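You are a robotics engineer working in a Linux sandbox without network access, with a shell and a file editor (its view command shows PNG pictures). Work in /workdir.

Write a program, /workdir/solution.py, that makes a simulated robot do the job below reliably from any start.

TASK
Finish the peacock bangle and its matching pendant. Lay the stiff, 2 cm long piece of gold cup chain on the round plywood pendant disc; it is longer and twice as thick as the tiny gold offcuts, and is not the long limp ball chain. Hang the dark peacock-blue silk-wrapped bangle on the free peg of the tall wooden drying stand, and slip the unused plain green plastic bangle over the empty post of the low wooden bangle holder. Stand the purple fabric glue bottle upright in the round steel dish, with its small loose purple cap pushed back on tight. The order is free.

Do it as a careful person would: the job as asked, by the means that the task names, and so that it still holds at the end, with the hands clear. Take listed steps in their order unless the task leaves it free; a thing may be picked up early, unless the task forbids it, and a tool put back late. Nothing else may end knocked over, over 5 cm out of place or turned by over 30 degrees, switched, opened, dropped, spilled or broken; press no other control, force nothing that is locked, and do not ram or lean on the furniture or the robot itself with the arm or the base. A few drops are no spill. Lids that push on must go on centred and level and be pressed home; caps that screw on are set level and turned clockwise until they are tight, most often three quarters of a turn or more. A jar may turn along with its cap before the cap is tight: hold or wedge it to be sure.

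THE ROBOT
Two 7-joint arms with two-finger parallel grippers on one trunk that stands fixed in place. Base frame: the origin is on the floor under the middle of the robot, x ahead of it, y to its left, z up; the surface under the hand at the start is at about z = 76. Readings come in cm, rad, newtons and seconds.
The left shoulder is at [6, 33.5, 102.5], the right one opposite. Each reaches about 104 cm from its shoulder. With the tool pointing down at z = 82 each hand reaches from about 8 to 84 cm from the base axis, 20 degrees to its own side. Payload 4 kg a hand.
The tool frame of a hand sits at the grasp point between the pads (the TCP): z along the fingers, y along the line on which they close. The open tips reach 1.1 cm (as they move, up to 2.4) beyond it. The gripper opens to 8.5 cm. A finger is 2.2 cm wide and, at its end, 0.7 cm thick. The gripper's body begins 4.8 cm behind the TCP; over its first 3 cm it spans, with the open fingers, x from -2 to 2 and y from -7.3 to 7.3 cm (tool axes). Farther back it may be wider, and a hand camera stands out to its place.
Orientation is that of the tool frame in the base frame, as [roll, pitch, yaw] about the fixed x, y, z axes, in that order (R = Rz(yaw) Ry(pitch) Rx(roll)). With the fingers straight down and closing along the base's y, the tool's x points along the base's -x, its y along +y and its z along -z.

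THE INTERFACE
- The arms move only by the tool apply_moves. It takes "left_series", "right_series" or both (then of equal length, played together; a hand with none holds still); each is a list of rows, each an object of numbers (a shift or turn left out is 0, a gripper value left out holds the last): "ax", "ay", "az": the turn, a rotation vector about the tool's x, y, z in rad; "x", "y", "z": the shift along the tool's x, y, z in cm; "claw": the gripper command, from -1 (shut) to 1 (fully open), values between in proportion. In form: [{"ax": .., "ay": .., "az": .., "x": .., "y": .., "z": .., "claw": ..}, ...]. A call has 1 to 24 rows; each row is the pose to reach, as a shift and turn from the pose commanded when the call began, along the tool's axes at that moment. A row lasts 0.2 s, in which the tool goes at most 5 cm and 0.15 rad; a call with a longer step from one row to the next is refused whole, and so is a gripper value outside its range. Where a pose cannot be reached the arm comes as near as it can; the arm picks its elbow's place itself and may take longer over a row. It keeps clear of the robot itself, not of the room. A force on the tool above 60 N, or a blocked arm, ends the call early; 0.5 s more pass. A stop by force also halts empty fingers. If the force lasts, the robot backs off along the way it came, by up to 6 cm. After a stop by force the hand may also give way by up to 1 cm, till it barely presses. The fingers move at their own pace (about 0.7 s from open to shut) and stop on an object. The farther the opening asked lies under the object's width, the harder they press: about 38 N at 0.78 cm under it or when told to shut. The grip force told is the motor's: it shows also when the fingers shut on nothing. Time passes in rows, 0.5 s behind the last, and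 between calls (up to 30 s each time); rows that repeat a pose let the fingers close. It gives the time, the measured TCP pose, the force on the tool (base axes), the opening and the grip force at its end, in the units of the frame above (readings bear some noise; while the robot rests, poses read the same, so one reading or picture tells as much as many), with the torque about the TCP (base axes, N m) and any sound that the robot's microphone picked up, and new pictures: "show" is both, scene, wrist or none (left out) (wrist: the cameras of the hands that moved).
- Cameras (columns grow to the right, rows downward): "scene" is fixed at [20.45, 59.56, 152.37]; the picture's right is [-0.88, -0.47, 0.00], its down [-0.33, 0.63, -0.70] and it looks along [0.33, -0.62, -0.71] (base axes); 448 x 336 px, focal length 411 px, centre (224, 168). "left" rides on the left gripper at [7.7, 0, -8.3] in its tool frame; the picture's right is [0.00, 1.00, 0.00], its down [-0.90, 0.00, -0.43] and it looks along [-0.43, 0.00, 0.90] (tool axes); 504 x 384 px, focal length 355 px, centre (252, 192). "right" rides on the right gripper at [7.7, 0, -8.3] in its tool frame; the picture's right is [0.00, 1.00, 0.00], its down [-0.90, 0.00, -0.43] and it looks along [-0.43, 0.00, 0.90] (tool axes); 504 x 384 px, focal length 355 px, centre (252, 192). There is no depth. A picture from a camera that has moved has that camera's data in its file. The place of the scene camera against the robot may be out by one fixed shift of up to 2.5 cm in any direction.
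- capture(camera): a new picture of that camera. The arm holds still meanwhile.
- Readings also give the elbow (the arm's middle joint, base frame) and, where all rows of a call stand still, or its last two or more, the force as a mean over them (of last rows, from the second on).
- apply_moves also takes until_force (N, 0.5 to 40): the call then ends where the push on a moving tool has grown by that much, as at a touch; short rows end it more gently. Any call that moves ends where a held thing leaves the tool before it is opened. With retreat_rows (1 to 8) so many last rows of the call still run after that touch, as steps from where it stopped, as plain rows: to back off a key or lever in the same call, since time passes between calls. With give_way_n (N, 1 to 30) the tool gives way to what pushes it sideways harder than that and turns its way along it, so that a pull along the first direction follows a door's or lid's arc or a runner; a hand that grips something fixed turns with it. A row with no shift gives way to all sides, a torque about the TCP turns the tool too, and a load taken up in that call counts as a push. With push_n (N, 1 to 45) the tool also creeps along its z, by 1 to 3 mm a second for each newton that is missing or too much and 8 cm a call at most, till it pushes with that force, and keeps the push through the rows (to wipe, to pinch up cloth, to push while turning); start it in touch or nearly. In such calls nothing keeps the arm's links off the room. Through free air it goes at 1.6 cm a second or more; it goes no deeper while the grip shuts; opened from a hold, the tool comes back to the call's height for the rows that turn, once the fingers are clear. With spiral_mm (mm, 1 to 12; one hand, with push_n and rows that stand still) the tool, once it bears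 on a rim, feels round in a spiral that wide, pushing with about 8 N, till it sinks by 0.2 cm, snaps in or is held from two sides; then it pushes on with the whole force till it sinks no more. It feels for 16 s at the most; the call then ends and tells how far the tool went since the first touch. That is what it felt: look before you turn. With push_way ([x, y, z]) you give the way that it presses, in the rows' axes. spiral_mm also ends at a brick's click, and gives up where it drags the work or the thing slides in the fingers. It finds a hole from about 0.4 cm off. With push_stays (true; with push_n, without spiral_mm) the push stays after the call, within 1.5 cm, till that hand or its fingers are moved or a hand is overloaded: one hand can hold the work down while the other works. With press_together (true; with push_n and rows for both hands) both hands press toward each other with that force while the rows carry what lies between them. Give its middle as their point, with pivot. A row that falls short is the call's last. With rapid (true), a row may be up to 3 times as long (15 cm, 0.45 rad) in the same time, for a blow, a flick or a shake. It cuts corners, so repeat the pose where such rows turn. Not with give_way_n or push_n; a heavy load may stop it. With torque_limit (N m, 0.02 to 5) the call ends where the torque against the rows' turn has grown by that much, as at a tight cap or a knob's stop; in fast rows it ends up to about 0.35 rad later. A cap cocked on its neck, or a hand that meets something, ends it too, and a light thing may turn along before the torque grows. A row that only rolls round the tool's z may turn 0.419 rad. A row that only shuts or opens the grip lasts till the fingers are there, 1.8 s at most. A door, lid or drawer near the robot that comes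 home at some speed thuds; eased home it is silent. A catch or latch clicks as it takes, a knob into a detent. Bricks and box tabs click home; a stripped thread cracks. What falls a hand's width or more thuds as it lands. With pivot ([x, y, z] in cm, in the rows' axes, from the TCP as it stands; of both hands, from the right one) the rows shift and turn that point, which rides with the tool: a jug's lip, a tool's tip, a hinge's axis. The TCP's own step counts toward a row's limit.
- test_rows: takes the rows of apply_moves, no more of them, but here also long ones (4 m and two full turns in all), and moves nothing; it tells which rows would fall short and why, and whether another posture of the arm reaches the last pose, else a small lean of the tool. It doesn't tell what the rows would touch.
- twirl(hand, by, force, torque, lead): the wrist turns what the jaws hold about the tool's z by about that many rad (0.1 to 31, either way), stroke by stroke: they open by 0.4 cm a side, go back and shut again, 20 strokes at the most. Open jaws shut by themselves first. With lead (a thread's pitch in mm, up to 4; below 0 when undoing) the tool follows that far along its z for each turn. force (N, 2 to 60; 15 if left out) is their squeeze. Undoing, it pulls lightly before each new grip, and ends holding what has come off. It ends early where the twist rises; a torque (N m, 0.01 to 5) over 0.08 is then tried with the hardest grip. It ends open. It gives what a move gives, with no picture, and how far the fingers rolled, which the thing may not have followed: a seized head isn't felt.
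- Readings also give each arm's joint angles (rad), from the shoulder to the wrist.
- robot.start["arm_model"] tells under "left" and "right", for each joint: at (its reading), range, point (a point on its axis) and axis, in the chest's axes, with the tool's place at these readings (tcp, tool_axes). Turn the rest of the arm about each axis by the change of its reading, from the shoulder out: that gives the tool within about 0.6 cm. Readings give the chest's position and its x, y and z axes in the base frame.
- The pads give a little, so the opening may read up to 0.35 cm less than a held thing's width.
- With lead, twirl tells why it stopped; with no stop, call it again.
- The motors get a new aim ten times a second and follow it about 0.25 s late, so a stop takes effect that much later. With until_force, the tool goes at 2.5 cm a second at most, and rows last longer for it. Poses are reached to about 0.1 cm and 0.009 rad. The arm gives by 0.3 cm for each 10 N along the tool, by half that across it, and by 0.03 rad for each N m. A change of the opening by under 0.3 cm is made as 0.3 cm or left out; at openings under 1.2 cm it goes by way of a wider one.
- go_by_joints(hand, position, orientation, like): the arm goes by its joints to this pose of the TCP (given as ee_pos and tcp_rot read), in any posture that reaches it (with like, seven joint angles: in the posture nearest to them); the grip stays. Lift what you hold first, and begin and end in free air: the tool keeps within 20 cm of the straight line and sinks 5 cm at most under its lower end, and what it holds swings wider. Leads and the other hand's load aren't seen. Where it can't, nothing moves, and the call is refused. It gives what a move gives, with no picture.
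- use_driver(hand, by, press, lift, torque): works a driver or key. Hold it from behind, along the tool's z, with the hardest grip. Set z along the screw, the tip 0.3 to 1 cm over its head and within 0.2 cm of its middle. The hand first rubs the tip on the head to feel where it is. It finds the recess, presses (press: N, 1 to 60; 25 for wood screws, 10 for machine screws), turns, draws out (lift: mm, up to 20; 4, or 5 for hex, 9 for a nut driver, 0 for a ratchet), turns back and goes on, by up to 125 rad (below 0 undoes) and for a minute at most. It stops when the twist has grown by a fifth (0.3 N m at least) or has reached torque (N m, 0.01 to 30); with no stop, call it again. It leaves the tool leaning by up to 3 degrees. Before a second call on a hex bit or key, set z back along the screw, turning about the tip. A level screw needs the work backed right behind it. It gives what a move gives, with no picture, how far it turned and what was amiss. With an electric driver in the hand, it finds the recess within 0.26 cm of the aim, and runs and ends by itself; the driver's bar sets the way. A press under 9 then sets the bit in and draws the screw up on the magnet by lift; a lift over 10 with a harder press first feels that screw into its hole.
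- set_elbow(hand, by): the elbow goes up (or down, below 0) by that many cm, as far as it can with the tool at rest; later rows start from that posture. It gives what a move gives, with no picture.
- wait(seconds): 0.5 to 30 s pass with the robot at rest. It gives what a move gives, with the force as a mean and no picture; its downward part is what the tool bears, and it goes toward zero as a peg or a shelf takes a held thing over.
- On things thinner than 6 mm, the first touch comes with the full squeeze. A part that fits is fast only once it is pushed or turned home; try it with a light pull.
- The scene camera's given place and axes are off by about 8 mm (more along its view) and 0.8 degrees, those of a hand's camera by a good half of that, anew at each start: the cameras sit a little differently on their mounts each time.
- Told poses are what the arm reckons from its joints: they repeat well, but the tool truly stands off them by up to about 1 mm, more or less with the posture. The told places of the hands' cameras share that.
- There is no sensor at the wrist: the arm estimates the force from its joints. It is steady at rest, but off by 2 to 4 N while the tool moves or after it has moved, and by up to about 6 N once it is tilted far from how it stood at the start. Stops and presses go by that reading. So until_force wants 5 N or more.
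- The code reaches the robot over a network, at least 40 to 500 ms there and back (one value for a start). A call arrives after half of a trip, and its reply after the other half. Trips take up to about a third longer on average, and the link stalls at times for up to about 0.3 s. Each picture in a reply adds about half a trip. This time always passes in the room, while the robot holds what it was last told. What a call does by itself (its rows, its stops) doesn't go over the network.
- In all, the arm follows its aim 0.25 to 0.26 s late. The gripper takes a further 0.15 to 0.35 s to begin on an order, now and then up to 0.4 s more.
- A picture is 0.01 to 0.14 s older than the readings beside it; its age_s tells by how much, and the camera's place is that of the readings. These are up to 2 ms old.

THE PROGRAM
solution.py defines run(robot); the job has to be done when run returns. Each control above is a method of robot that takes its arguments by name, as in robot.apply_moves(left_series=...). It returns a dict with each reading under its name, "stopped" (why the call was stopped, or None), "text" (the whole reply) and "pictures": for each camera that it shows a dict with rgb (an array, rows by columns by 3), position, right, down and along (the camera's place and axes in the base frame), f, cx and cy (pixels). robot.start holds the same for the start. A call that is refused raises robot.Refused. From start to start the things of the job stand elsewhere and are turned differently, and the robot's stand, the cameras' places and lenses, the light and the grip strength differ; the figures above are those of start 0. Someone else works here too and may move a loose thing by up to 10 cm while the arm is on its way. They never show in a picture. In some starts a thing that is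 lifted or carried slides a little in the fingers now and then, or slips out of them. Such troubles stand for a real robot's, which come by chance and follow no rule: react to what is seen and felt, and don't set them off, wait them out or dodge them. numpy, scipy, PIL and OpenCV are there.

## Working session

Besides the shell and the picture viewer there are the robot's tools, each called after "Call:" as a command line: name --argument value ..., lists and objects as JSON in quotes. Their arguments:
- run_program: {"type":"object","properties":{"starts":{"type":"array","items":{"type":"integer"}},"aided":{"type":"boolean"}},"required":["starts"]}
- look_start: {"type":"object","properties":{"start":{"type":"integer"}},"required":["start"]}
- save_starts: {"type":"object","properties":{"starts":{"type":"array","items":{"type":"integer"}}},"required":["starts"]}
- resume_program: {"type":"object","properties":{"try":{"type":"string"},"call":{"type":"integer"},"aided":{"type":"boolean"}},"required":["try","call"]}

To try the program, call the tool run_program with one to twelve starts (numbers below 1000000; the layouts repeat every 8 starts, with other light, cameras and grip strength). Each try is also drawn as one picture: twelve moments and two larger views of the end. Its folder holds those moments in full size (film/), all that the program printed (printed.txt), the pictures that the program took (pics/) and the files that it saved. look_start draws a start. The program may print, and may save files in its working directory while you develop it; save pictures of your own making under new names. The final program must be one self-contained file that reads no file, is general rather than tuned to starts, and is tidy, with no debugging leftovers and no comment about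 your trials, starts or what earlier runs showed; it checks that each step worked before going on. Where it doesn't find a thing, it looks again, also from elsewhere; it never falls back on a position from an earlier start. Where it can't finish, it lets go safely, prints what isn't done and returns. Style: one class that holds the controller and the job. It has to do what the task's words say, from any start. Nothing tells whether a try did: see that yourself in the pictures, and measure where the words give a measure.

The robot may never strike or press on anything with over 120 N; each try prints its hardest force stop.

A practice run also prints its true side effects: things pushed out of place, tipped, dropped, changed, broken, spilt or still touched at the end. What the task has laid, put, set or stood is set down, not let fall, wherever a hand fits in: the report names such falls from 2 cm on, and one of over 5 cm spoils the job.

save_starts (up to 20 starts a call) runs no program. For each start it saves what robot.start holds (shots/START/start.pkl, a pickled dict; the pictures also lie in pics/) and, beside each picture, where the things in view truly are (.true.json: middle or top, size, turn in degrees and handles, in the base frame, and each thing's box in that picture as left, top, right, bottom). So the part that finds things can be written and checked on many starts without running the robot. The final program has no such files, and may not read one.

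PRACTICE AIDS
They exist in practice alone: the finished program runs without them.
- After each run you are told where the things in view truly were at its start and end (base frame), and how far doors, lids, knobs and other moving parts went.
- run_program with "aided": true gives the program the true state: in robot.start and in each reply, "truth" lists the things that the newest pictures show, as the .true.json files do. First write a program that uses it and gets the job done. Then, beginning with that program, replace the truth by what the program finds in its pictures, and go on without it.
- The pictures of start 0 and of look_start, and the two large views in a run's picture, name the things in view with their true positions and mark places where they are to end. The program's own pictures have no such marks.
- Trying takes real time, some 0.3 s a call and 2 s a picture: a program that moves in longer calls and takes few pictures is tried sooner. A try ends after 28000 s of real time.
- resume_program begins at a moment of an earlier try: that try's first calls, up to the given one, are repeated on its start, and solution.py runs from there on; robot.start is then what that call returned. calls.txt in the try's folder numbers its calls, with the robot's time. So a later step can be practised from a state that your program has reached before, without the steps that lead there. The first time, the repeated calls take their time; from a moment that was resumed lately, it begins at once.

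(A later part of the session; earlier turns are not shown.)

```bash
cd /workdir; cat src/4_plan.py src/5_move.py
```

```text
    # -------------------------------------------------------------------------------- planning

    def posture(self, hand, tool):
        """The arm for a tool pose with its elbow at the highest, and how near its limits it is."""
        arm = self.arms[hand]
        wrist = tool[:3, 3] - arm.hand * tool[:3, 2]
        span = wrist - arm.shoulder
        stretch = np.linalg.norm(span)
        length = np.clip(stretch, 15, arm.upper + arm.fore - 0.01)
        lift = corner_angle(arm.upper, length, arm.fore)
        bend = np.pi - corner_angle(arm.upper, arm.fore, length)
        azimuth, pitch = np.arctan2(span[1], span[0]), np.arccos(span[2] / stretch) - lift
        upper_arm = turn(UP * azimuth) @ turn(LEFT * pitch)
        rest = (upper_arm @ turn(LEFT * bend)).T @ tool[:3, :3] * [-1, -1, 1]
        fifth = wrapped(2 * np.arctan2(rest[1, 2], rest[0, 2])) / 2
        sixth = np.arctan2(rest[0, 2] * np.cos(fifth) + rest[1, 2] * np.sin(fifth), rest[2, 2])
        twist = np.arctan2(rest[1, 0] - rest[0, 1], rest[0, 0] + rest[1, 1])
        seventh = wrapped(twist - fifth)
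        nearness = ramp(np.array([stretch, stretch, abs(sixth), max(abs(twist), abs(seventh))]),
                        np.array([68, 31, 1.7, 2.4]), np.array([72.9, 26, 1.98, 2.9]))
        strain = 2 * nearness @ nearness + 0.06 * twist ** 2 + 0.3 * abs(np.sin(fifth) * sixth)
        side = SIDE[hand]                                    # the right arm is a mirror image
        return Record(joints=[-side * azimuth, pitch, 0, bend, side * fifth, sixth, side * seventh],
                      twist=twist, azimuth=azimuth, span=span, stretch=stretch, wrist=wrist,
                      elbow=arm.shoulder + arm.upper * upper_arm[:, 2],
                      strain=strain if nearness.max() < 1 else np.inf)

    def obstacles(self, but=None, arm=None):
        """Points on all that lies on the table, and on an arm if one is named."""
        clouds = [carried(pose, THINGS[name].points)
                  for name, pose in self.places.items() if name != but]
        if arm:
            clouds.append(skin(self.arm_parts(arm, 2), 2.5))
            if self.is_laden(arm):
                clouds.append(carried(self.known()[self.held.name], THINGS[self.held.name].points))
        return np.concatenate([self.clutter] + clouds)

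    def crowding(self, hand, tool, boxes, points, extra=0.0, laden=False):
        """The cost of how near hand, arm and load come to obstacles; TOUCH or more if they hit."""
        room = boxes.room + extra
        local = (points - tool[:3, 3]) @ tool[:3, :3]
        bulk = boxes.half + (boxes.radius + room)[:, None]
        local = local[((local > (boxes.middle - bulk).min(axis=0))
                       & (local < (boxes.middle + bulk).max(axis=0))).all(axis=1)]
        beyond = np.maximum(abs(local[:, None] - boxes.middle) - boxes.half, 0)
        gaps = np.sqrt((beyond ** 2).sum(axis=2).min(axis=0, initial=1e4))
        heights = tool[2, 3] + boxes.middle @ tool[2, :3] - boxes.half @ abs(tool[2, :3])
        finger_tips = boxes.room < 1                         # these may go down to the table
        gaps = np.minimum(gaps, np.where(finger_tips, 100, heights - self.table)) - boxes.radius
        posture = self.posture(hand, tool)
        high = points[points[:, 2] > min(posture.wrist[2], posture.elbow[2]) - 10]
        links = [from_segment(high, posture.elbow, end).min(initial=100) - LINK_RADIUS
                 for end in (posture.wrist, self.arms[hand].shoulder)]
        load = from_thing(points, self.held.name, tool @ self.held.grip) if laden else []
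        gaps = np.append(gaps, links + [np.min(load, initial=100)])
        room = np.append(boxes.room, [3, 3, 0.9])
        short = np.clip(1 - gaps / (room + extra), 0, 1)
        return 2 * short @ short + np.where(room < 1, TOUCH / 5, TOUCH) @ (gaps < 0.05)

    def cheapest(self, hand, options, trouble):
        """The best of some (cost, tool pose) options, counting strain and a further trouble."""
        best = Record(cost=TOUCH, tool=None)
        rated = [(cost + self.posture(hand, tool).strain, tool) for cost, tool in options]
        for cost, tool in sorted(rated, key=itemgetter(0)):
            if cost >= best.cost:
                break
            cost += trouble(tool)
            if cost < best.cost:
                best = Record(cost=cost, tool=tool)
        return best

    def grasps(self, name, angle, flipped):
        """Tool poses all round a thing's axis that put the pads on it."""
        pose, rule = self.places[name], HANDLING[name]
        axes = pose[:3, :3]
        if name in BANGLES and axes[2, 2] < 0:
            axes = axes * [1, -1, -1]
        if name != 'chain':
            axes = axes @ turn(UP * np.arctan2(axes[2, 1], axes[2, 0] + 1e-9))
        underside = carried(pose, THINGS[name].corners)[:, 2].min()
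        for spin in np.arange(24) * np.pi / 12:
            tool = axes @ leaning(spin, angle * DEGREE, flipped)
            askew = abs(np.sin(spin)) if name == 'chain' else 0     # the grip turns it into line
            if tool[2, 2] > -0.1 or abs(tool[2, 1]) > 0.27 or askew > 0.6:
                continue
            corner = carried(pose, rule.contact * UP) - rule.sink * UP
            corner[2] = max(corner[2], underside + rule.floor + abs(tool[2, 1]) * rule.opening / 2)
            to_tip = PAD_HALF_WIDTH * np.clip(1.5 * tool[2, 0], -1, 1) * tool[:, 0]
            place = corner + to_tip - tip_reach(rule.width) * tool[:, 2]
            place[2] += PAD_HALF_WIDTH * abs(tool[2, 0]) - to_tip[2]
            cost = 10 * askew ** 2 + 10 * abs(tool[2, 1])
            if name == 'green' and len(self.threads):        # these are tipped off under the hand
                side = self.threads.mean(axis=0) - pose[:3, 3]
                cost += 3 * (np.linalg.norm(side[:2]) + side @ axes @ turn(UP * spin)[:, 0])
            yield cost, frame(tool, place)

    def grip_of(self, name, tool):
        """A thing's pose in a tool that closes on it: drawn between the pads and square to them."""
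        pose = np.linalg.inv(tool) @ self.places[name]
        axis = pose[:3, 2] * [1, 0, 1] / np.hypot(pose[0, 2], pose[2, 2])
        if name in BANGLES and axis[2] > 0:
            axis = -axis
        return frame(np.column_stack([np.cross(LEFT, axis), LEFT, axis]), pose[:3, 3] * [1, 0, 1])

    def goal(self, name):
        """Where a thing is to end, its axis there, its way in and the stations on that way."""
        pose, run_up = self.places[DESTINATIONS[name]], HANDLING[name].run_up
        if name == 'peacock':
            hanging = PEG_TIP + 4 * AHEAD - (BANGLE_BORE - PEG_RADIUS - 0.2) * UP
            return Record(place=carried(pose, hanging), axis=-pose[:3, 0], way=pose[:3, 0],
                          stations=[2 * UP - run_up * pose[:3, 0], 2 * UP])
        place = {'bottle': DISH_FLOOR * UP, 'cap': CAP_SEAT * UP, 'green': POST_FOOT + 0.6 * UP,
                 'chain': DISC_TOP * UP}[name]
        return Record(place=carried(pose, place), axis=pose[:3, 2], way=-pose[:3, 2],
                      stations=[run_up * pose[:3, 2], pose[:3, 2]])

    def free_spots(self, name, upright=False):
        """Goals on the bare table that both hands reach; what lies there points towards them."""
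        points = self.obstacles(but=name)[:, :2]
        spots = block(np.arange(48, 72, 2), np.arange(-14, 15, 2), [self.table])
        room = np.array([np.linalg.norm(points - spot[:2], axis=1).min() for spot in spots])
        room = np.minimum(room, 0.6 * (spots[:, 0] - self.table_edge))
        spot = spots[np.argmax(np.minimum(room, 10) - 0.1 * np.hypot(*(spots[:, :2] - [58, 0]).T))]
        rest, lift = (UPRIGHT, 0) if upright else THINGS[name].rests[0]
        headings = (0,) if rest is UPRIGHT else (180, 110, -110)
        return [Record(place=spot + lift * UP - axis * [1, 1, 0] * THINGS[name].middle[2],
                       axis=axis, way=-UP, stations=[CARRY_HEIGHT * UP, UP])
                for axis in (turn(UP * heading * DEGREE) @ rest[:, 2] for heading in headings)]

    def settled(self, name):
        """The pose to which a thing sinks and rights itself when it is let go at its goal."""
        goal, pose = self.goal(name), self.places[name]
        axis = goal.axis * np.sign(goal.axis @ pose[:3, 2])
        return frame(turn(swing(pose[:3, 2], axis)) @ pose[:3, :3], [*pose[:2, 3], goal.place[2]])

    def at_goal(self, name):
        known = self.known()
        if name not in known or DESTINATIONS[name] not in known:
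            return False
        goal, pose = self.goal(name), known[name]
        offset, alike = pose[:3, 3] - goal.place, pose[:3, 2] @ goal.axis
        errors = (np.linalg.norm(np.cross(offset, goal.way)), -offset @ goal.way, offset @ goal.way,
                  np.arccos(np.clip(abs(alike) if name in BANGLES else alike, -1, 1)) / DEGREE)
        return all(np.less(errors, HANDLING[name].limits))

    def best_placing(self, name, hand, grip, goal, points, like=None):
        """The tool pose that puts a held thing at a goal, turned about its axis as suits best.

        The fingers close level, except on a bangle that is hung: it rides on the lower pad, and
        the hand keeps to the side of the stand that it comes from.
        """
        boxes, options = hand_boxes(HANDLING[name].opening), []
        points = np.concatenate([points, self.arms[OTHER[hand]].parked])
        hung, back = abs(goal.way[2]) < 0.5, self.known()[name][:3, 3] - goal.place
        for nod, spin in itertools.product(HANDLING[name].nods, np.arange(24) * np.pi / 12):
            axes = turn(swing(UP, goal.axis)) @ turn(UP * spin) @ turn(LEFT * nod * DEGREE)
            tool = frame(axes, goal.place) @ np.linalg.inv(grip)
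            awkward = (np.hypot(*tool[:2, 1]) + ramp(tool[:3, 2] @ back, 0, 30) if hung
                       else abs(tool[2, 1]))
            change = 0 if like is None else 2 * min(apart(like, tool)[1], 0.6)
            options.append((abs(nod) / 40 + 4 * awkward + change, tool))

        def trouble(tool):
            stations = [shifted(tool, by) for by in goal.stations] + [drawn_back(tool, STAND_OFF)]
            return (self.crowding(hand, tool, boxes, points)
                    + max(self.crowding(hand, pose, boxes, points)
                          + self.posture(hand, pose).strain / 2 for pose in stations))

        return self.cheapest(hand, options, trouble)

    def plan(self, name, goal):
        """The hand and the grasp with which a thing is best taken to a goal, or None."""
        rule, plans = HANDLING[name], []
        everything, others = self.obstacles(), self.obstacles(but=name)
        wide, shut = hand_boxes(rule.opening), hand_boxes(rule.width)
        for hand, (rank, angle), flipped in itertools.product(
                HANDS, enumerate(rule.angles), (False, True)):
            def trouble(tool):
                hover = drawn_back(tool, STAND_OFF)
                return (max(self.crowding(hand, tool, wide, everything),
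                            self.crowding(hand, tool, shut, others),
                            self.crowding(hand, drawn_back(tool, 3), wide, everything),
                            self.crowding(hand, hover, wide, everything))
                        + self.posture(hand, hover).strain / 2)

            doubts = [(cost + self.doubt(hand, tool), tool)
                      for cost, tool in self.grasps(name, angle, flipped)]
            grasp = self.cheapest(hand, doubts, trouble)
            if grasp.tool is not None:
                grip = self.grip_of(name, grasp.tool)
                placing = self.best_placing(name, hand, grip, goal, others)
                plans.append(Record(hand=hand, grasp=grasp.tool,
                                    cost=grasp.cost + placing.cost + 0.3 * rank ** 1.5))
        best = min(plans, key=lambda plan: plan.cost, default=None)
        return best if best and best.cost < TOUCH else None

    def doubt(self, hand, tool):
        """A cost for a pose much like one that has failed."""
        return 2 * sum(other == hand and np.less(apart(failed, tool), (10, 0.4)).all()
                       for other, failed in self.failed)

    def vantage(self, hand, target, distance, wishes):
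        """A tool pose whose camera has a clear sight of a point, near one of some directions."""
        points, boxes, options = self.obstacles(arm=OTHER[hand]), hand_boxes(FULL_OPENING), []
        for heading, slope, farther, flipped in itertools.product(
                np.arange(24) * np.pi / 12, (20, 35, 50, 70, 90), (1, 1.3, 1.7), (False, True)):
            sight = leaning(heading, (90 - slope) * DEGREE)[:, 2]
            axes = leaning(heading, (90 - slope + (-20 if flipped else 20)) * DEGREE, flipped)
            eye = target - distance * farther * sight
            options.append((6 * (1 - max(np.dot(wishes, sight))) + 2 * farther + 0.3 * flipped,
                            frame(axes, eye - axes @ CAMERA_PLACE)))
        beside = points[np.linalg.norm(points - target, axis=1) > 7]

        def trouble(tool):
            gap = from_segment(beside, carried(tool, CAMERA_PLACE), target).min(initial=100)
            return (self.crowding(hand, tool, boxes, points, 2) + 4 * ramp(gap, 3, 1)
                    + self.doubt(hand, tool))

        return self.cheapest(hand, options, trouble).tool

    # ---------------------------------------------------------------------------------- moving

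    def series(self, hand, poses):
        """Poses as a hand's rows from where it is; a turn goes on smoothly past half a circle."""
        from_tool, rows, last = np.linalg.inv(self.tool(hand)), [], np.zeros(3)
        for step in from_tool @ np.array(poses):
            vector = turn_vector(step[:3, :3])
            if np.linalg.norm(vector - last) > np.pi:
                vector *= 1 - 2 * np.pi / np.linalg.norm(vector)
            last = vector
            rows.append(dict(zip(('x', 'y', 'z', 'ax', 'ay', 'az'),
                                 map(float, [*step[:3, 3], *vector]))))
        return {hand + '_series': rows}

    def follow(self, hand, stations, stride=3.5, **options):
        """Move straight from station to station. Returns why it stopped, or None."""
        poses = along([self.tool(hand)] + stations, stride)
        for first in range(0, len(poses), 21):
            batch = poses[first:first + 21]
            if first and not options:
                self.raise_elbow(hand)
            lead = between(self.tool(hand), batch[0], 4.5)
            if len(lead) > 2:
                raise Setback('the arm did not follow')
            batch = lead + batch[1:] + batch[-1:] * (2 if first + 21 >= len(poses) else 0)
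            reply = self.call('apply_moves', **self.series(hand, batch), **options)
            if self.is_laden(hand) and not self.feels_held():
                raise Setback('it slipped out of the fingers')
            if reply['stopped']:
                return reply['stopped']
        return None

    def move(self, hand, stations, **options):
        """Move where nothing is to be touched, and make sure of arriving."""
        stopped = self.follow(hand, stations, **options)
        if stopped:
            raise Setback(f'the {hand} hand was stopped: {stopped}')
        distance, angle = apart(self.tool(hand), stations[-1])
        if distance > 1 or angle > 0.08:
            raise Setback(f'the {hand} hand fell short')

    def feel(self, hand, tool, force=5, stride=0.3):
        """Go towards a pose until something is touched. Returns how far short of it that was."""
        self.follow(hand, [tool], stride, until_force=force)
        return apart(self.tool(hand), tool)[0]

    def set_opening(self, hand, *openings):
        rows = [{'claw': float(2 * opening / FULL_OPENING - 1)} for opening in openings]
        self.call('apply_moves', **{hand + '_series': rows})

    def within_reach(self, hand, tool, most=71.5):
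        posture = self.posture(hand, tool)
        scale = np.clip(posture.stretch, 26, most) / posture.stretch
        return shifted(tool, (scale - 1) * posture.span)

    def crossing(self, hand, goal, level):
        """Poses at one height from over the tool to over a goal, rolling as the wrist allows."""
        ends = self.tool(hand), goal
        here, there = (self.posture(hand, pose) for pose in ends)
        swings = np.array([swing(-UP, pose[:3, 2]) for pose in ends])
        spins = [np.arctan2(*(turn(-vector) @ pose[:3, 0])[1::-1])
                 for vector, pose in zip(swings, ends)]
        joints = self.state[hand + '_joint angles']
        roll = there.azimuth - here.azimuth - there.twist + SIDE[hand] * (joints[4] + joints[6])
        roll += wrapped(spins[1] - spins[0] - roll)
        shift, lean = goal[:3, 3] - ends[0][:3, 3], swings[1] - swings[0]
        count = int(max(np.hypot(*shift[:2]) / 3, (abs(roll) + np.linalg.norm(lean)) / 0.115)) + 2
        most = max(71.5, here.stretch, there.stretch)
        return [self.within_reach(hand, frame(
            turn(swings[0] + share * lean) @ leaning(spins[0] + share * roll, 0),
            [*(ends[0][:2, 3] + share * shift[:2]), level]), most)
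            for share in np.linspace(0, 1, count)]

    def lowered(self, hand, across, bends, boxes, points):
        """A crossing bent sideways, and taken down until the load just clears what lies there."""
        side = np.cross(UP, across[-1][:3, 3] - across[0][:3, 3])
        poses = []
        for phase, high in zip(np.linspace(0, np.pi, len(across)), across):
            pose = shifted(high, side * (np.sin([phase, 2 * phase]) @ bends))
            pose[2, 3] += self.table + CARRY_HEIGHT - self.load(pose)[:, 2].min()
            for rise in (0.5, 0.5, 1, 1, 1.5, 1.5, 2, 2, 2, 2, 3, 3):
                if self.crowding(hand, pose, boxes, points, 1.2, laden=True) < 0.2:
                    break
                pose[2, 3] = min(pose[2, 3] + rise, high[2, 3])
            poses.append(pose)
        for pose, level in zip(poses, maximum_filter1d([pose[2, 3] for pose in poses], 3)):
            pose[2, 3] = level
        return poses

    def risk(self, hand, route, goal, boxes, points):
        """The cost of a route: how near it comes to things, and how far its load could fall."""
        start, laden, across = self.tool(hand), self.is_laden(hand), route[:1] + along(route)
        upright = between(start, route[0])[1:] + between(route[-1], goal)[:-1]
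        extra = 1.2 if laden else 2                          # a load is moved more slowly
        cost = max(self.crowding(hand, pose, boxes, points, extra, laden) for pose in across)
        cost += TOUCH * any(self.crowding(hand, pose, boxes, points, 0, laden) >= TOUCH
                            for pose in upright)
        cost += 3 * any(np.isinf(self.posture(hand, pose).strain) for pose in across)
        if laden:
            corners = np.array([self.load(pose) for pose in along([start, *route, goal], 1)])
            middles, fall = corners.mean(axis=1), corners[1:, :, 2].min(axis=1) - self.table
            harm = 0.1 + ramp(fall, 3.5, 5) + 3 * ramp(middles[1:, 0] - self.table_edge, 3, 0)
            cost += 0.04 * harm @ np.linalg.norm(np.diff(middles, axis=0), axis=1)
        return cost

    def routes(self, hand, goal):
        """Free routes from over the tool to over a goal, the best first.

        An empty hand crosses at one height. A load is kept just over the table wherever it can be.
        """
        points, boxes = self.obstacles(arm=OTHER[hand]), hand_boxes(self.opening(hand))

        def rated(route, more=0.0):
            return more + self.risk(hand, route, goal, boxes, points), route

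        level = []
        for rise in range(0, 31, 3):
            height = max(self.tool(hand)[2, 3], goal[2, 3]) + rise
            level.append(rated(self.crossing(hand, goal, height), 0.02 * rise))
            if level[-1][0] < 0.1:
                break
        routes = [min(level, key=itemgetter(0))]
        if self.is_laden(hand):
            routes += [rated(self.lowered(hand, routes[0][1], bends, boxes, points))
                       for bends in itertools.product(np.arange(-3, 4) * 0.12, (0, -0.1, 0.1))]
        return [route for cost, route in sorted(routes, key=itemgetter(0)) if cost < TOUCH]

    def back_out(self, hand):
        """Take a hand sideways from under whatever keeps it from rising. Returns whether it did."""
        start, laden = self.tool(hand), self.is_laden(hand)
        points, boxes = self.obstacles(arm=OTHER[hand]), hand_boxes(self.opening(hand))
        options = [(0, start)] + [
            (0.1 * distance, shifted(start, distance * turn(UP * heading)[:, 0]))
            for distance in (3, 6, 9, 13) for heading in np.arange(12) * np.pi / 6]

        def trouble(tool):
            costs = [self.crowding(hand, pose, boxes, points, 1.2, laden)
                     for pose in along([start, tool, shifted(tool, 20 * UP)], 1.5)]
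            over_edge = laden * ramp(tool[0, 3] - self.table_edge, 5, 0)
            return max(costs) + np.mean(costs) + 3 * over_edge

        tool = self.cheapest(hand, options, trouble).tool
        if tool is None or tool is start:
            return False
        self.move(hand, [tool], stride=1.5)
        return True

    def can_follow(self, hand, poses):
        samples = [poses[i] for i in sorted({*np.linspace(0, len(poses) - 1, 24).astype(int)})]
        return 'fall short' not in self.call('test_rows', **self.series(hand, samples))['text']

    def travel(self, hand, goal):
        """Take the tool to a pose by a free route, or high up by the joints if the arm cannot."""
        self.raise_elbow(hand)
        routes = self.routes(hand, goal)
        if not routes and self.back_out(hand):
            routes = self.routes(hand, goal)
        if not routes:
            raise Setback(f'the {hand} hand has no free way')
        route = next((route for route in routes if self.can_follow(hand, route + [goal])), None)
        if route and self.is_laden(hand) and self.held.name == 'bottle':
            self.carry_bottle(hand, route)
        elif route:
            self.move(hand, route, stride=2 if self.is_laden(hand) else 3.5)
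        else:
            level = max(self.table + 36, *(route[0][2, 3] for route in routes))
            first, *_, last = self.crossing(hand, goal, level)
            self.follow(hand, [first])
            self.go_by_joints(hand, last)
        self.raise_elbow(hand)
        if apart(self.tool(hand), goal)[0] > 0.3:
            self.move(hand, [goal])

    def carry_bottle(self, hand, route):
        """Follow a route in short legs, as the bottle would sweep the table if it slid unseen."""
        poses = along([self.tool(hand)] + route, 2)
        for first in range(0, len(poses), 3):
            self.check_for_slide()
            self.raise_elbow(hand)
            self.move(hand, poses[first:first + 3], stride=2.5)
        self.check_for_slide()

    def check_for_slide(self):
        """Make sure that the load still shows where it should; if not, see where it is now."""
        def match():
            return self.fit(name, self.known()[name], [self.capture(self.held.hand)], FIXED).match

        name = self.held.name
        if match() < self.held.match - 0.2:
            self.watch(UP)
            self.measure_grip(self.eyes(name))
            self.held.match = match()
            raise Setback('it has slid in the fingers')

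    def go_by_joints(self, hand, tool):
        """Go to a pose through free air, and end in the posture that the plans assume."""
        self.call('go_by_joints', hand=hand, position=tool[:3, 3].tolist(),
                  orientation=Rotation.from_matrix(tool[:3, :3]).as_euler('xyz').tolist(),
                  like=[float(angle) for angle in self.posture(hand, tool).joints])

    def is_wound(self, hand):
        """Whether shoulder or wrist have swung far from the posture that the plans assume."""
        assumed = self.posture(hand, self.tool(hand)).joints
        return abs(np.subtract(self.state[hand + '_joint angles'], assumed)[:5]).max() > 1.2

    def raise_elbow(self, hand):
        """Bring an elbow that has sagged back to where the plans assume it."""
        sag = self.posture(hand, self.tool(hand)).elbow[2] - self.state[hand + '_elbow'][2]
        if sag > 3:
            self.call('set_elbow', hand=hand, by=float(min(sag, 40)))

    def park(self, hand):
        """Take a hand out to its side, high above the table, and unwind its arm there."""
        pose = frame(leaning(SIDE[hand] * 30 * DEGREE, 20 * DEGREE),
                     [50, SIDE[hand] * 60, self.table + 36])
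        if apart(self.tool(hand), pose)[0] > 2:
            gap = self.tool(OTHER[hand])[:3, 3] - self.tool(hand)[:3, 3]
            if gap[2] > 0 and np.linalg.norm(gap) < 40 and not self.is_laden(OTHER[hand]):
                self.park(OTHER[hand])                       # it hovers over this one
            self.travel(hand, pose)
        if self.is_wound(hand):
            with contextlib.suppress(self.robot.Refused):
                self.go_by_joints(hand, pose)
```

```bash
cd /workdir; cat src/6_job.py; cat exp/x17.py; cat exp/q2.py
```

```text
    # --------------------------------------------------------------------------------- looking

    def face(self, hand, target, distance, wishes):
        """Point a hand's camera at a target, if it can get there. Returns whether it did."""
        for _ in range(3):
            tool = self.vantage(hand, target, distance, wishes)
            if tool is None:
                break
            with contextlib.suppress(Setback, self.robot.Refused):
                self.travel(hand, tool)
                return True
            self.failed.append((hand, tool))
        return False

    def look_round(self, target, distance, count):
        """Pictures of a point from above, slanting from several sides, by a free hand."""
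        hand = OTHER[self.held.hand] if self.held else min(
            HANDS, key=lambda h: np.linalg.norm(self.arms[h].shoulder - target))
        if not self.held:
            self.park(OTHER[hand])
        self.set_opening(hand, FULL_OPENING)
        ahead = np.arctan2(*(target - self.arms[hand].shoulder)[1::-1])
        return [self.capture(hand) for side in (-1.1, 1.1, np.pi)[:count]
                if self.face(hand, target, distance, [leaning(ahead + side, 25 * DEGREE)[:, 2]])]

    def loose_things(self):
        """The things that are neither in the hand nor put in their place."""
        return [name for name in THINGS if not (self.held and name == self.held.name)
                and not (name in DESTINATIONS and self.is_done(name))]

    def survey(self):
        """Picture the whole table, each time from other places, and find all things on it."""
        first = not self.calibrated
        views = [self.as_view(hand, self.robot.start['pictures'][hand]) for hand in HANDS if first]
        for hand in HANDS:
            self.park(hand)
        for hand in HANDS:
            self.set_opening(hand, FULL_OPENING)
            for x, y, z, heading, tilt in SURVEY + self.random.uniform(-5, 5, 5) * (not first):
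                axes = leaning(SIDE[hand] * heading * DEGREE, tilt * DEGREE)
                eye = [x, SIDE[hand] * y, z + self.table - TABLE_HEIGHT]
                self.travel(hand, self.within_reach(hand, frame(axes, eye - axes @ CAMERA_PLACE)))
                views.append(self.capture(hand))
            self.park(hand)
        if first:
            self.calibrate(views)
            self.calibrated = True
        for name in self.loose_things():
            if name not in self.places or not self.confirm(name, views):
                self.search(name, views)
        self.map_clutter(views)

    def lose(self, name):
        """Note that a thing is no longer where it was believed to be."""
        self.last_seen[name] = carried(self.known()[name], THINGS[name].middle)
        self.places.pop(name, None)
        if self.held and self.held.name == name:
            self.held = None

    def find(self, name):
        """Look for a thing round the place where it was last, and then all over the table."""
        if name not in self.places and name in self.last_seen:
            views = self.look_round(np.append(self.last_seen[name][:2], self.table + 4), 38, 3)
            others = [other for other in self.loose_things() if other in self.places]
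            for missing in [name] + [other for other in others if not self.review(other, views)]:
                self.search(missing, views)
        if name not in self.places and not self.held and self.spare_surveys:
            self.spare_surveys -= 1
            self.survey()
        if name not in self.places:
            raise Setback(f'the {THINGS[name].title} is not to be found')

    def review(self, name, views, visible=0.6):
        """Where views show a thing's place well, refine its pose. False if it has gone."""
        fit = self.fit(name, self.places[name], views, RESTING)
        if fit.visible > visible and fit.match < LEAST_MATCH:
            self.lose(name)
        elif fit.visible > visible:
            self.adopt(name, fit.pose)
        return name in self.places

    def measure_grip(self, views):
        """See how the held thing sits in the fingers."""
        name, tool = self.held.name, self.tool(self.held.hand)
        if not self.feels_held():
            raise Setback('it is not in the fingers')
        if name == 'chain':                                  # the pads hide it
            return
        squash = np.diag([1, self.squash(), 1, 1])
        for _ in range(4):                                   # a long slide is followed in stages
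            pose = tool @ self.held.grip @ squash
            fit = self.plainest_fit(name, pose, views, (SLID, SLID_AND_TURNED), tool[:3, :3])
            if fit.match > 0.3:
                self.held.grip = np.linalg.inv(tool) @ fit.pose @ np.linalg.inv(squash)
            if fit.match <= 0.3 or np.linalg.norm(fit.pose[:3, 3] - pose[:3, 3]) < 0.7:
                break

    # ----------------------------------------------------------------------------------- steps

    def pick(self, name, plan, spot):
        """Take a thing, making sure by eye that it is there, first from afar and then close by."""
        hand, rule = plan.hand, HANDLING[name]
        in_thing = np.linalg.inv(self.places[name]) @ plan.grasp
        self.park(OTHER[hand])
        if self.is_wound(hand):
            self.park(hand)
        self.set_opening(hand, rule.opening)
        self.travel(hand, drawn_back(plan.grasp, STAND_OFF))
        seen_before = self.times_misled(name, self.places[name])
        self.look_at(name, hand, least=0 if seen_before else rule.convincing)
        grasp = self.places[name] @ in_thing
        self.way_out = hand, [self.tool(hand)]
        self.move(hand, [drawn_back(grasp, 5)])
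        if self.feel(hand, grasp, force=10, stride=0.5) > 0.4:
            self.failed.append((hand, plan.grasp))
            raise Setback('the fingers met something')
        self.look_at(name, hand)
        self.move(hand, [self.places[name] @ in_thing])
        if name == 'chain':                                  # it is pinched right on its ground
            self.feel(hand, shifted(self.tool(hand), -UP), stride=0.2)
        gently = name == 'green' and not self.snags          # a jolt may free a snagged thread
        self.set_opening(hand, *(rule.width + CREEP if gently else ()), rule.squeeze)
        self.held = Record(name=name, hand=hand, grip=self.grip_of(name, self.tool(hand)),
                           spot=spot, tries=0, match=USUAL_MATCH)
        del self.places[name]
        if not (self.feels_held() and rule.reads[0] < self.opening(hand) < rule.reads[1]):
            self.failed.append((hand, plan.grasp))
            self.release()
            self.lose(name)
            raise Setback('the fingers did not close on it')
        self.way_out = None

    def lift(self):
        """Raise the held thing a little; the green bangle must leave behind what lay across it."""
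        name, hand = self.held.name, self.held.hand
        raised = self.within_reach(hand, shifted(self.tool(hand), CARRY_HEIGHT * UP), 72.9)
        if name == 'green' and len(self.threads):
            self.shed_threads()
        self.move(hand, [raised], stride=1.5)
        if name == 'green' and self.snags < 3:
            views = [self.capture(hand)]
            self.measure_grip(views)
            if len(self.threads_on(self.known()[name], views, 0.2, (0.4, 0.2, 0, -0.2, -0.35))):
                self.snags += 1
                self.set_down()
                raise Setback('a thread hangs on it')

    def shed_threads(self):
        """Tip the bangle just over its place, so that threads on it slide off and stay there."""
        hand, spot = self.held.hand, self.threads.mean(axis=0)
        level, points = self.tool(hand), self.obstacles()
        in_tool = carried(np.linalg.inv(level), spot)
        boxes, stations = hand_boxes(self.opening(hand)), []
        for angle in np.linspace(0, 84 * DEGREE - np.arccos(-level[2, 2]), 6):
            axes = level[:3, :3] @ turn(LEFT * np.copysign(angle, level[2, 0]))
            poses = [frame(axes, spot + rise * UP - axes @ in_tool)
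                     for rise in np.arange(0.5, 8, 0.5)]
            costs = [0.2 * i + self.crowding(hand, pose, boxes, points, laden=True)
                     for i, pose in enumerate(poses)]
            if min(costs) >= TOUCH:
                break
            stations.append(poses[np.argmin(costs)])
        self.follow(hand, stations, stride=0.7)
        self.call('wait', seconds=2)
        self.move(hand, stations[:0:-1] + [shifted(level, 2 * UP)], stride=1)

    def look_at(self, name, hand, least=0):
        """Make sure with a hand's camera that a thing is still where it was."""
        before, view = self.places[name], self.capture(hand)
        if not self.confirm(name, [view], least=least):
            self.false_leads.append((name, before))
            self.lose(name)
            raise Setback('it is not where it was')
        if name == 'green' and not len(self.threads):
            self.threads = self.threads_on(self.places[name], [view], 0.1)
        middles = [carried(pose, THINGS[name].middle) for pose in (before, self.places[name])]
        if np.linalg.norm(middles[1] - middles[0]) > 1:
            raise Setback('it has moved')

    def watch(self, run_up):
        """Bring the free hand to where it sees the load and its run-up from the side."""
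        name, hand = self.held.name, OTHER[self.held.hand]
        target = carried(self.known()[name], THINGS[name].middle) - 0.4 * run_up
        across = np.cross(self.tool(self.held.hand)[:3, 2] + 0.01 * AHEAD, UP)
        across *= 0.87 / np.linalg.norm(across)
        self.set_opening(hand, FULL_OPENING)
        self.face(hand, target, max(22, 1.1 * THINGS[DESTINATIONS[name]].size),
                  [across - 0.5 * UP, -across - 0.5 * UP])

    def eyes(self, name):
        """Pictures of the held thing; where it takes care, the free hand watches too."""
        hands = HANDS if name in WATCHED else [self.held.hand]
        return [self.capture(hand) for hand in hands]

    def line_up(self, name):
        """Bring the held thing to the start of its run-up. Returns the tool's pose at the goal."""
        hand, destination = self.held.hand, DESTINATIONS[name]
        in_sight, clear_views = False, []
        for _ in range(8):
            self.find(destination)
            goal = self.goal(name)
            tool = self.best_placing(name, hand, self.held.grip, goal, self.obstacles(),
                                     self.tool(hand) if in_sight else None).tool
            if tool is None or not self.stands(destination):
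                self.set_aside()
                raise Setback('it cannot be put in its place like this')
            start = shifted(tool, goal.stations[0])
            distance, angle = apart(self.tool(hand), start)
            if in_sight and distance < 3 and angle < 0.4:
                self.move(hand, [start])
                if distance < HANDLING[name].play and angle < 0.15:
                    return tool
            else:
                self.park(OTHER[hand])
                if name == 'cap':                            # over the bottle the fingers hide it
                    self.travel(hand, shifted(start, STAND_OFF * start[:3, 2] * [-1, -1, 0]))
                    clear_views = [self.capture(hand)]
                    self.move(hand, [start])
                else:
                    self.travel(hand, start)
                if name in WATCHED:
                    self.watch(goal.stations[0])
            views = self.eyes(name)
            self.measure_grip(views)
            in_sight = self.confirm(destination, views + clear_views)
            if not in_sight:
                self.lose(destination)
        raise Setback('it could not be lined up')

    def bring_in(self, name, tool, goal):
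        """Move the held thing along its run-up until it rests."""
        hand = self.held.hand
        near = shifted(tool, goal.stations[-1])
        start = self.tool(hand)
        self.way_out = hand, [start]
        if self.feel(hand, near, force=8, stride=0.5) > 0.4:
            raise Setback('it met something on its way in')
        self.way_out = hand, [near, start]
        beyond = BANGLE_BORE * (self.squash() - 1) if name in BANGLES else 1    # these aren't felt
        self.feel(hand, shifted(tool, -beyond * UP), stride=0.2)

    def press_cap(self):
        """Push the cap down the nozzle bit by bit, keeping it in line, until it has snapped on."""
        hand, way = self.held.hand, self.goal('cap').way
        start, pushed, drift = self.tool(hand)[:3, 3], np.zeros(3), np.zeros(3)
        for _ in range(14):
            step = 0.2 * way - drift + (drift @ way) * way
            self.follow(hand, [shifted(self.tool(hand), step)])
            pushed, drift = pushed + step, self.tool(hand)[:3, 3] - start
            if -way @ self.state[hand + '_ft_force'] > (15 if self.capped else 25):
                break
        self.follow(hand, [shifted(self.tool(hand), drift - pushed)])       # the wrist unbends
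        if not self.capped:
            raise Setback('it did not snap on')

    def release(self):
        """Let go and draw the hand back."""
        name, hand = self.held.name, self.held.hand
        self.places[name] = self.known()[name]
        self.held = None
        self.set_opening(hand, HANDLING[name].opening)
        self.way_out = hand, [self.within_reach(hand, drawn_back(self.tool(hand), STAND_OFF), 72.9)]
        self.move(*self.way_out, stride=2)
        self.way_out = None

    def put(self, name):
        """Put the held thing in its place, let go and see where it has ended."""
        hand, destination = self.held.hand, DESTINATIONS[name]
        self.bring_in(name, self.line_up(name), self.goal(name))
        views = self.eyes(name)
        if not self.review(destination, views, 0.15):
            raise Setback(f'the {THINGS[destination].title} has gone')
        if name != 'cap':                                    # too little of the cap shows now
            self.measure_grip(views)
        if not self.at_goal(name):
            raise Setback('it is not over its place')
        if name == 'cap':
            self.press_cap()
        self.release()
        self.call('wait', seconds=1)
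        views = [self.capture(h) for h in (HANDS if name in WATCHED else [hand])]
        self.places[name] = self.settled(name)
        spreads = (RESTING, LOOSE) if name == 'bottle' else (RESTING,)    # only it can stay aslant
        if name == 'cap':
            self.check_cap(views)
        elif not self.confirm(name, views, spreads):
            self.lose(name)

    def check_cap(self, views):
        """Make sure that the cap sits on the nozzle; from then on it goes with the bottle."""
        self.places.setdefault('cap', frame(UPRIGHT, self.goal('cap').place))
        self.capped = self.review('cap', views, 0.3)
        self.places.pop('cap', None)

    def set_aside(self):
        """Set the held thing down on a free spot of the table."""
        name, hand = self.held.name, self.held.hand
        for spot in filter(None, [self.held.spot] + self.free_spots(name)):
            tool = self.best_placing(name, hand, self.held.grip, spot, self.obstacles()).tool
            if tool is not None:
                self.park(OTHER[hand])
                self.travel(hand, shifted(tool, spot.stations[0]))
                self.set_down()
                return
        raise Setback('there is no place to set it down')

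    def set_down(self):
        """Lower the held thing until it rests, and let go."""
        name, hand = self.held.name, self.held.hand
        underside = self.load(self.tool(hand))[:, 2].min()
        self.feel(hand, shifted(self.tool(hand), (self.table - underside - 0.6) * UP))
        self.release()
        self.lose(name)

    def recover(self):
        """Back off after a setback, and find out whether the load is still in the fingers."""
        self.call('wait', seconds=1)
        if self.held and self.held.name == 'cap' and self.capped:
            self.release()
            self.lose('cap')
        if self.held and not self.feels_held():
            self.lose(self.held.name)
        if self.way_out:
            (hand, stations), self.way_out = self.way_out, None
            self.follow(hand, stations, stride=1.5)

    def is_done(self, name):
        return self.capped if name == 'cap' else name in self.places and self.at_goal(name)

    def stands(self, name):
        return self.places[name][2, 2] > 0.99

    def bottle_hinders(self):
        """Whether the bottle has to be stood on the bare table before it can be capped.

        Out there a cap that slips from the fingers is easily picked up again.
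        """
        way = self.free_spots('bottle', upright=True)[0].place - self.places['bottle'][:3, 3]
        return not self.stands('bottle') or (
            np.linalg.norm(way) > 4 and self.plan('cap', self.goal('cap')) is None)

    def take(self, name, wanted=None):
        """Lift a thing for its place or a wanted spot, or else to lay it where that is possible."""
        for spot in [wanted] + self.free_spots(name):
            plan = self.plan(name, spot or self.goal(name))
            if plan:
                self.pick(name, plan, spot)
                self.lift()
                return
        points = carried(self.places[name], THINGS[name].points)
        self.clutter = np.concatenate([self.clutter, points])
        self.false_leads.append((name, self.places[name]))
        self.lose(name)
        raise Setback(f'no hand can get at the {THINGS[name].title}')

    def advance(self, name):
        """Make the next move on the way of a thing from wherever it is to its place."""
        if not self.held:
            self.find(DESTINATIONS[name])
            self.find(name)
            if self.is_done(name) or DESTINATIONS[name] not in self.places:
                return
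            if name == 'cap' and self.bottle_hinders():
                self.take('bottle', *self.free_spots('bottle', upright=True))
            else:
                self.take(name)
        self.held.tries += 1
        if self.held.spot or self.held.tries > 3:            # it is then taken with a fresh grip
            self.set_aside()
        else:
            self.put(name)

    def inspect(self, name):
        """Look again at a thing that was put earlier."""
        views = self.look_round(carried(self.places[name], THINGS[name].middle), 30, 1)
        if self.review(name, views) and name == 'bottle' and self.capped:
            self.check_cap(views)

    def attempt(self, title, step, *arguments):
        """Run a step, and back off if it meets with a setback. Returns whether it went through."""
        try:
            step(*arguments)
            return True
        except (Setback, self.robot.Refused) as trouble:
            print(f'{title}: {trouble}')
        if step != self.recover:
            self.attempt('backing off', self.recover)
        return False

    def work(self):
        any(self.attempt('survey', self.survey) for _ in range(3))
        for _ in range(3):
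            self.false_leads, self.spare_surveys = [], 2
            for name in DESTINATIONS:
                for _ in range(9):
                    if not self.is_done(name):
                        self.attempt(THINGS[name].title, self.advance, name)
                for step in (self.set_aside, self.set_aside, self.set_down):
                    if self.held:
                        self.attempt('letting go', step)
            for name in filter(self.is_done, EXPOSED):
                self.attempt('inspection', self.inspect, name)
            if all(map(self.is_done, DESTINATIONS)):
                break
        for hand in HANDS:
            any(self.attempt('parking', self.park, hand) for _ in range(2))
        undone = [THINGS[name].title for name in DESTINATIONS if not self.is_done(name)]
        print('Not done: ' + ', '.join(undone) if undone else 'The job is done.')


def run(robot):
    BangleJob(robot).work()


def run(robot):
    RUN, N, LIKE, ANGLE, GAP, OPEN, TILT = VARIANT
    j = revive(robot, RUN, LIKE); j.n = N; j.capped = True
    hand = 'right'; ims = []
    P0 = j.places['green']; c = P0[:3, 3]
    def snap(tag, pt=None):
        v = j.capture(hand); s = carried(j.projector(v), np.array([spot if pt is None else pt]))[0]; p = s[:2] / s[2]; k = 190 / (4.5 * v.lens[0, 0] / s[2])
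        im = cv2.warpAffine(v.rgb[..., ::-1], np.array([[k, 0, 190 - k * p[0]], [0, k, 190 - k * p[1]]]), (380, 380), flags=cv2.INTER_CUBIC)
        im = np.clip(im * 1.6, 0, 255).astype(np.uint8)
        cv2.putText(im, '%s w%.2f' % (tag, j.opening(hand)), (5, 20), 0, 0.6, (0, 255, 255), 2); ims.append(im)
    out = turn(UP * ANGLE * DEGREE)[:, 0]
    spot = c + 3.45 * out
    try:
        snap('before')
        axes = leaning((ANGLE - 180) * DEGREE, TILT * DEGREE)
        tool = frame(axes, [*(c + (3.45 + GAP + 1.1) * out)[:2], j.table + tip_reach(0) + 0.2])
        j.set_opening(hand, OPEN)
        j.move(hand, [shifted(tool, 4 * UP)]); snap('over')
        j.feel(hand, tool); snap('down')
        j.set_opening(hand, 0); snap('shut')
        j.move(hand, [shifted(tool, 1.5 * UP + 0.5 * out)], stride=0.7); snap('up')
        j.move(hand, [shifted(tool, 1.5 * UP + 2.5 * out), shifted(tool, 0.2 * UP + 2.5 * out)], stride=0.7); snap('out')
        j.set_opening(hand, OPEN); j.call('wait', seconds=1); snap('open')
        j.move(hand, [shifted(tool, 6 * UP + 1.0 * out)]); snap('away')
    finally:
        ims += [np.zeros_like(ims[0])] * (-len(ims) % 4)
        cv2.imwrite('/workdir/view/a.png', np.vstack([np.hstack(ims[i:i + 4]) for i in range(0, len(ims), 4)]))
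from ld import *
D=pickle.load(open('/tmp/hover.pkl','rb')); j=load('060_start72')
def spikes(v,P,sections):
    wall=carried(P,revolved(sections,np.arange(240)*np.pi/120))
    seen=carried(j.projector(v),wall); px=(seen[:,1::-1]/seen[:,2:]).T.reshape(2,len(sections),-1)
    image=cv2.GaussianBlur(v.rgb,(0,0),0.6)+10.0
    pale=map_coordinates(image[...,0]/image[...,1],px,order=1)
    return pale-median_filter(pale,(1,21),mode='wrap')
for run,r,n,v,P,m,t in D:
    j.mounts=m; P=frame(UPRIGHT,P[:3,3])
    top=spikes(v,P,[(3.18,0.55)])[0]
    o=spikes(v,P,[(3.75,0),(3.9,-0.15),(4.05,-0.3),(4.2,-0.45)])
    reach=maximum_filter1d(o,13,axis=1,mode='wrap').sum(0)
    c=np.flatnonzero(top>0.1)
    a=np.arange(240)*1.5
    if len(c):
        b=c[reach[c].argmax()]
        print(run[:3],run[-2:],r,v.hand[0],'top L%.2f R%.2f else%.2f'%(top[90:101].max(),top[110:121].max(),np.r_[top[:85],top[130:]].max()),'reach L%.2f R%.2f'%(reach[95],reach[115]),'->',a[b], '' if 135<=a[b]<=149 else '<<<')
    else: print(run[:3],run[-2:],r,v.hand[0],'none %.2f'%top.max())
```

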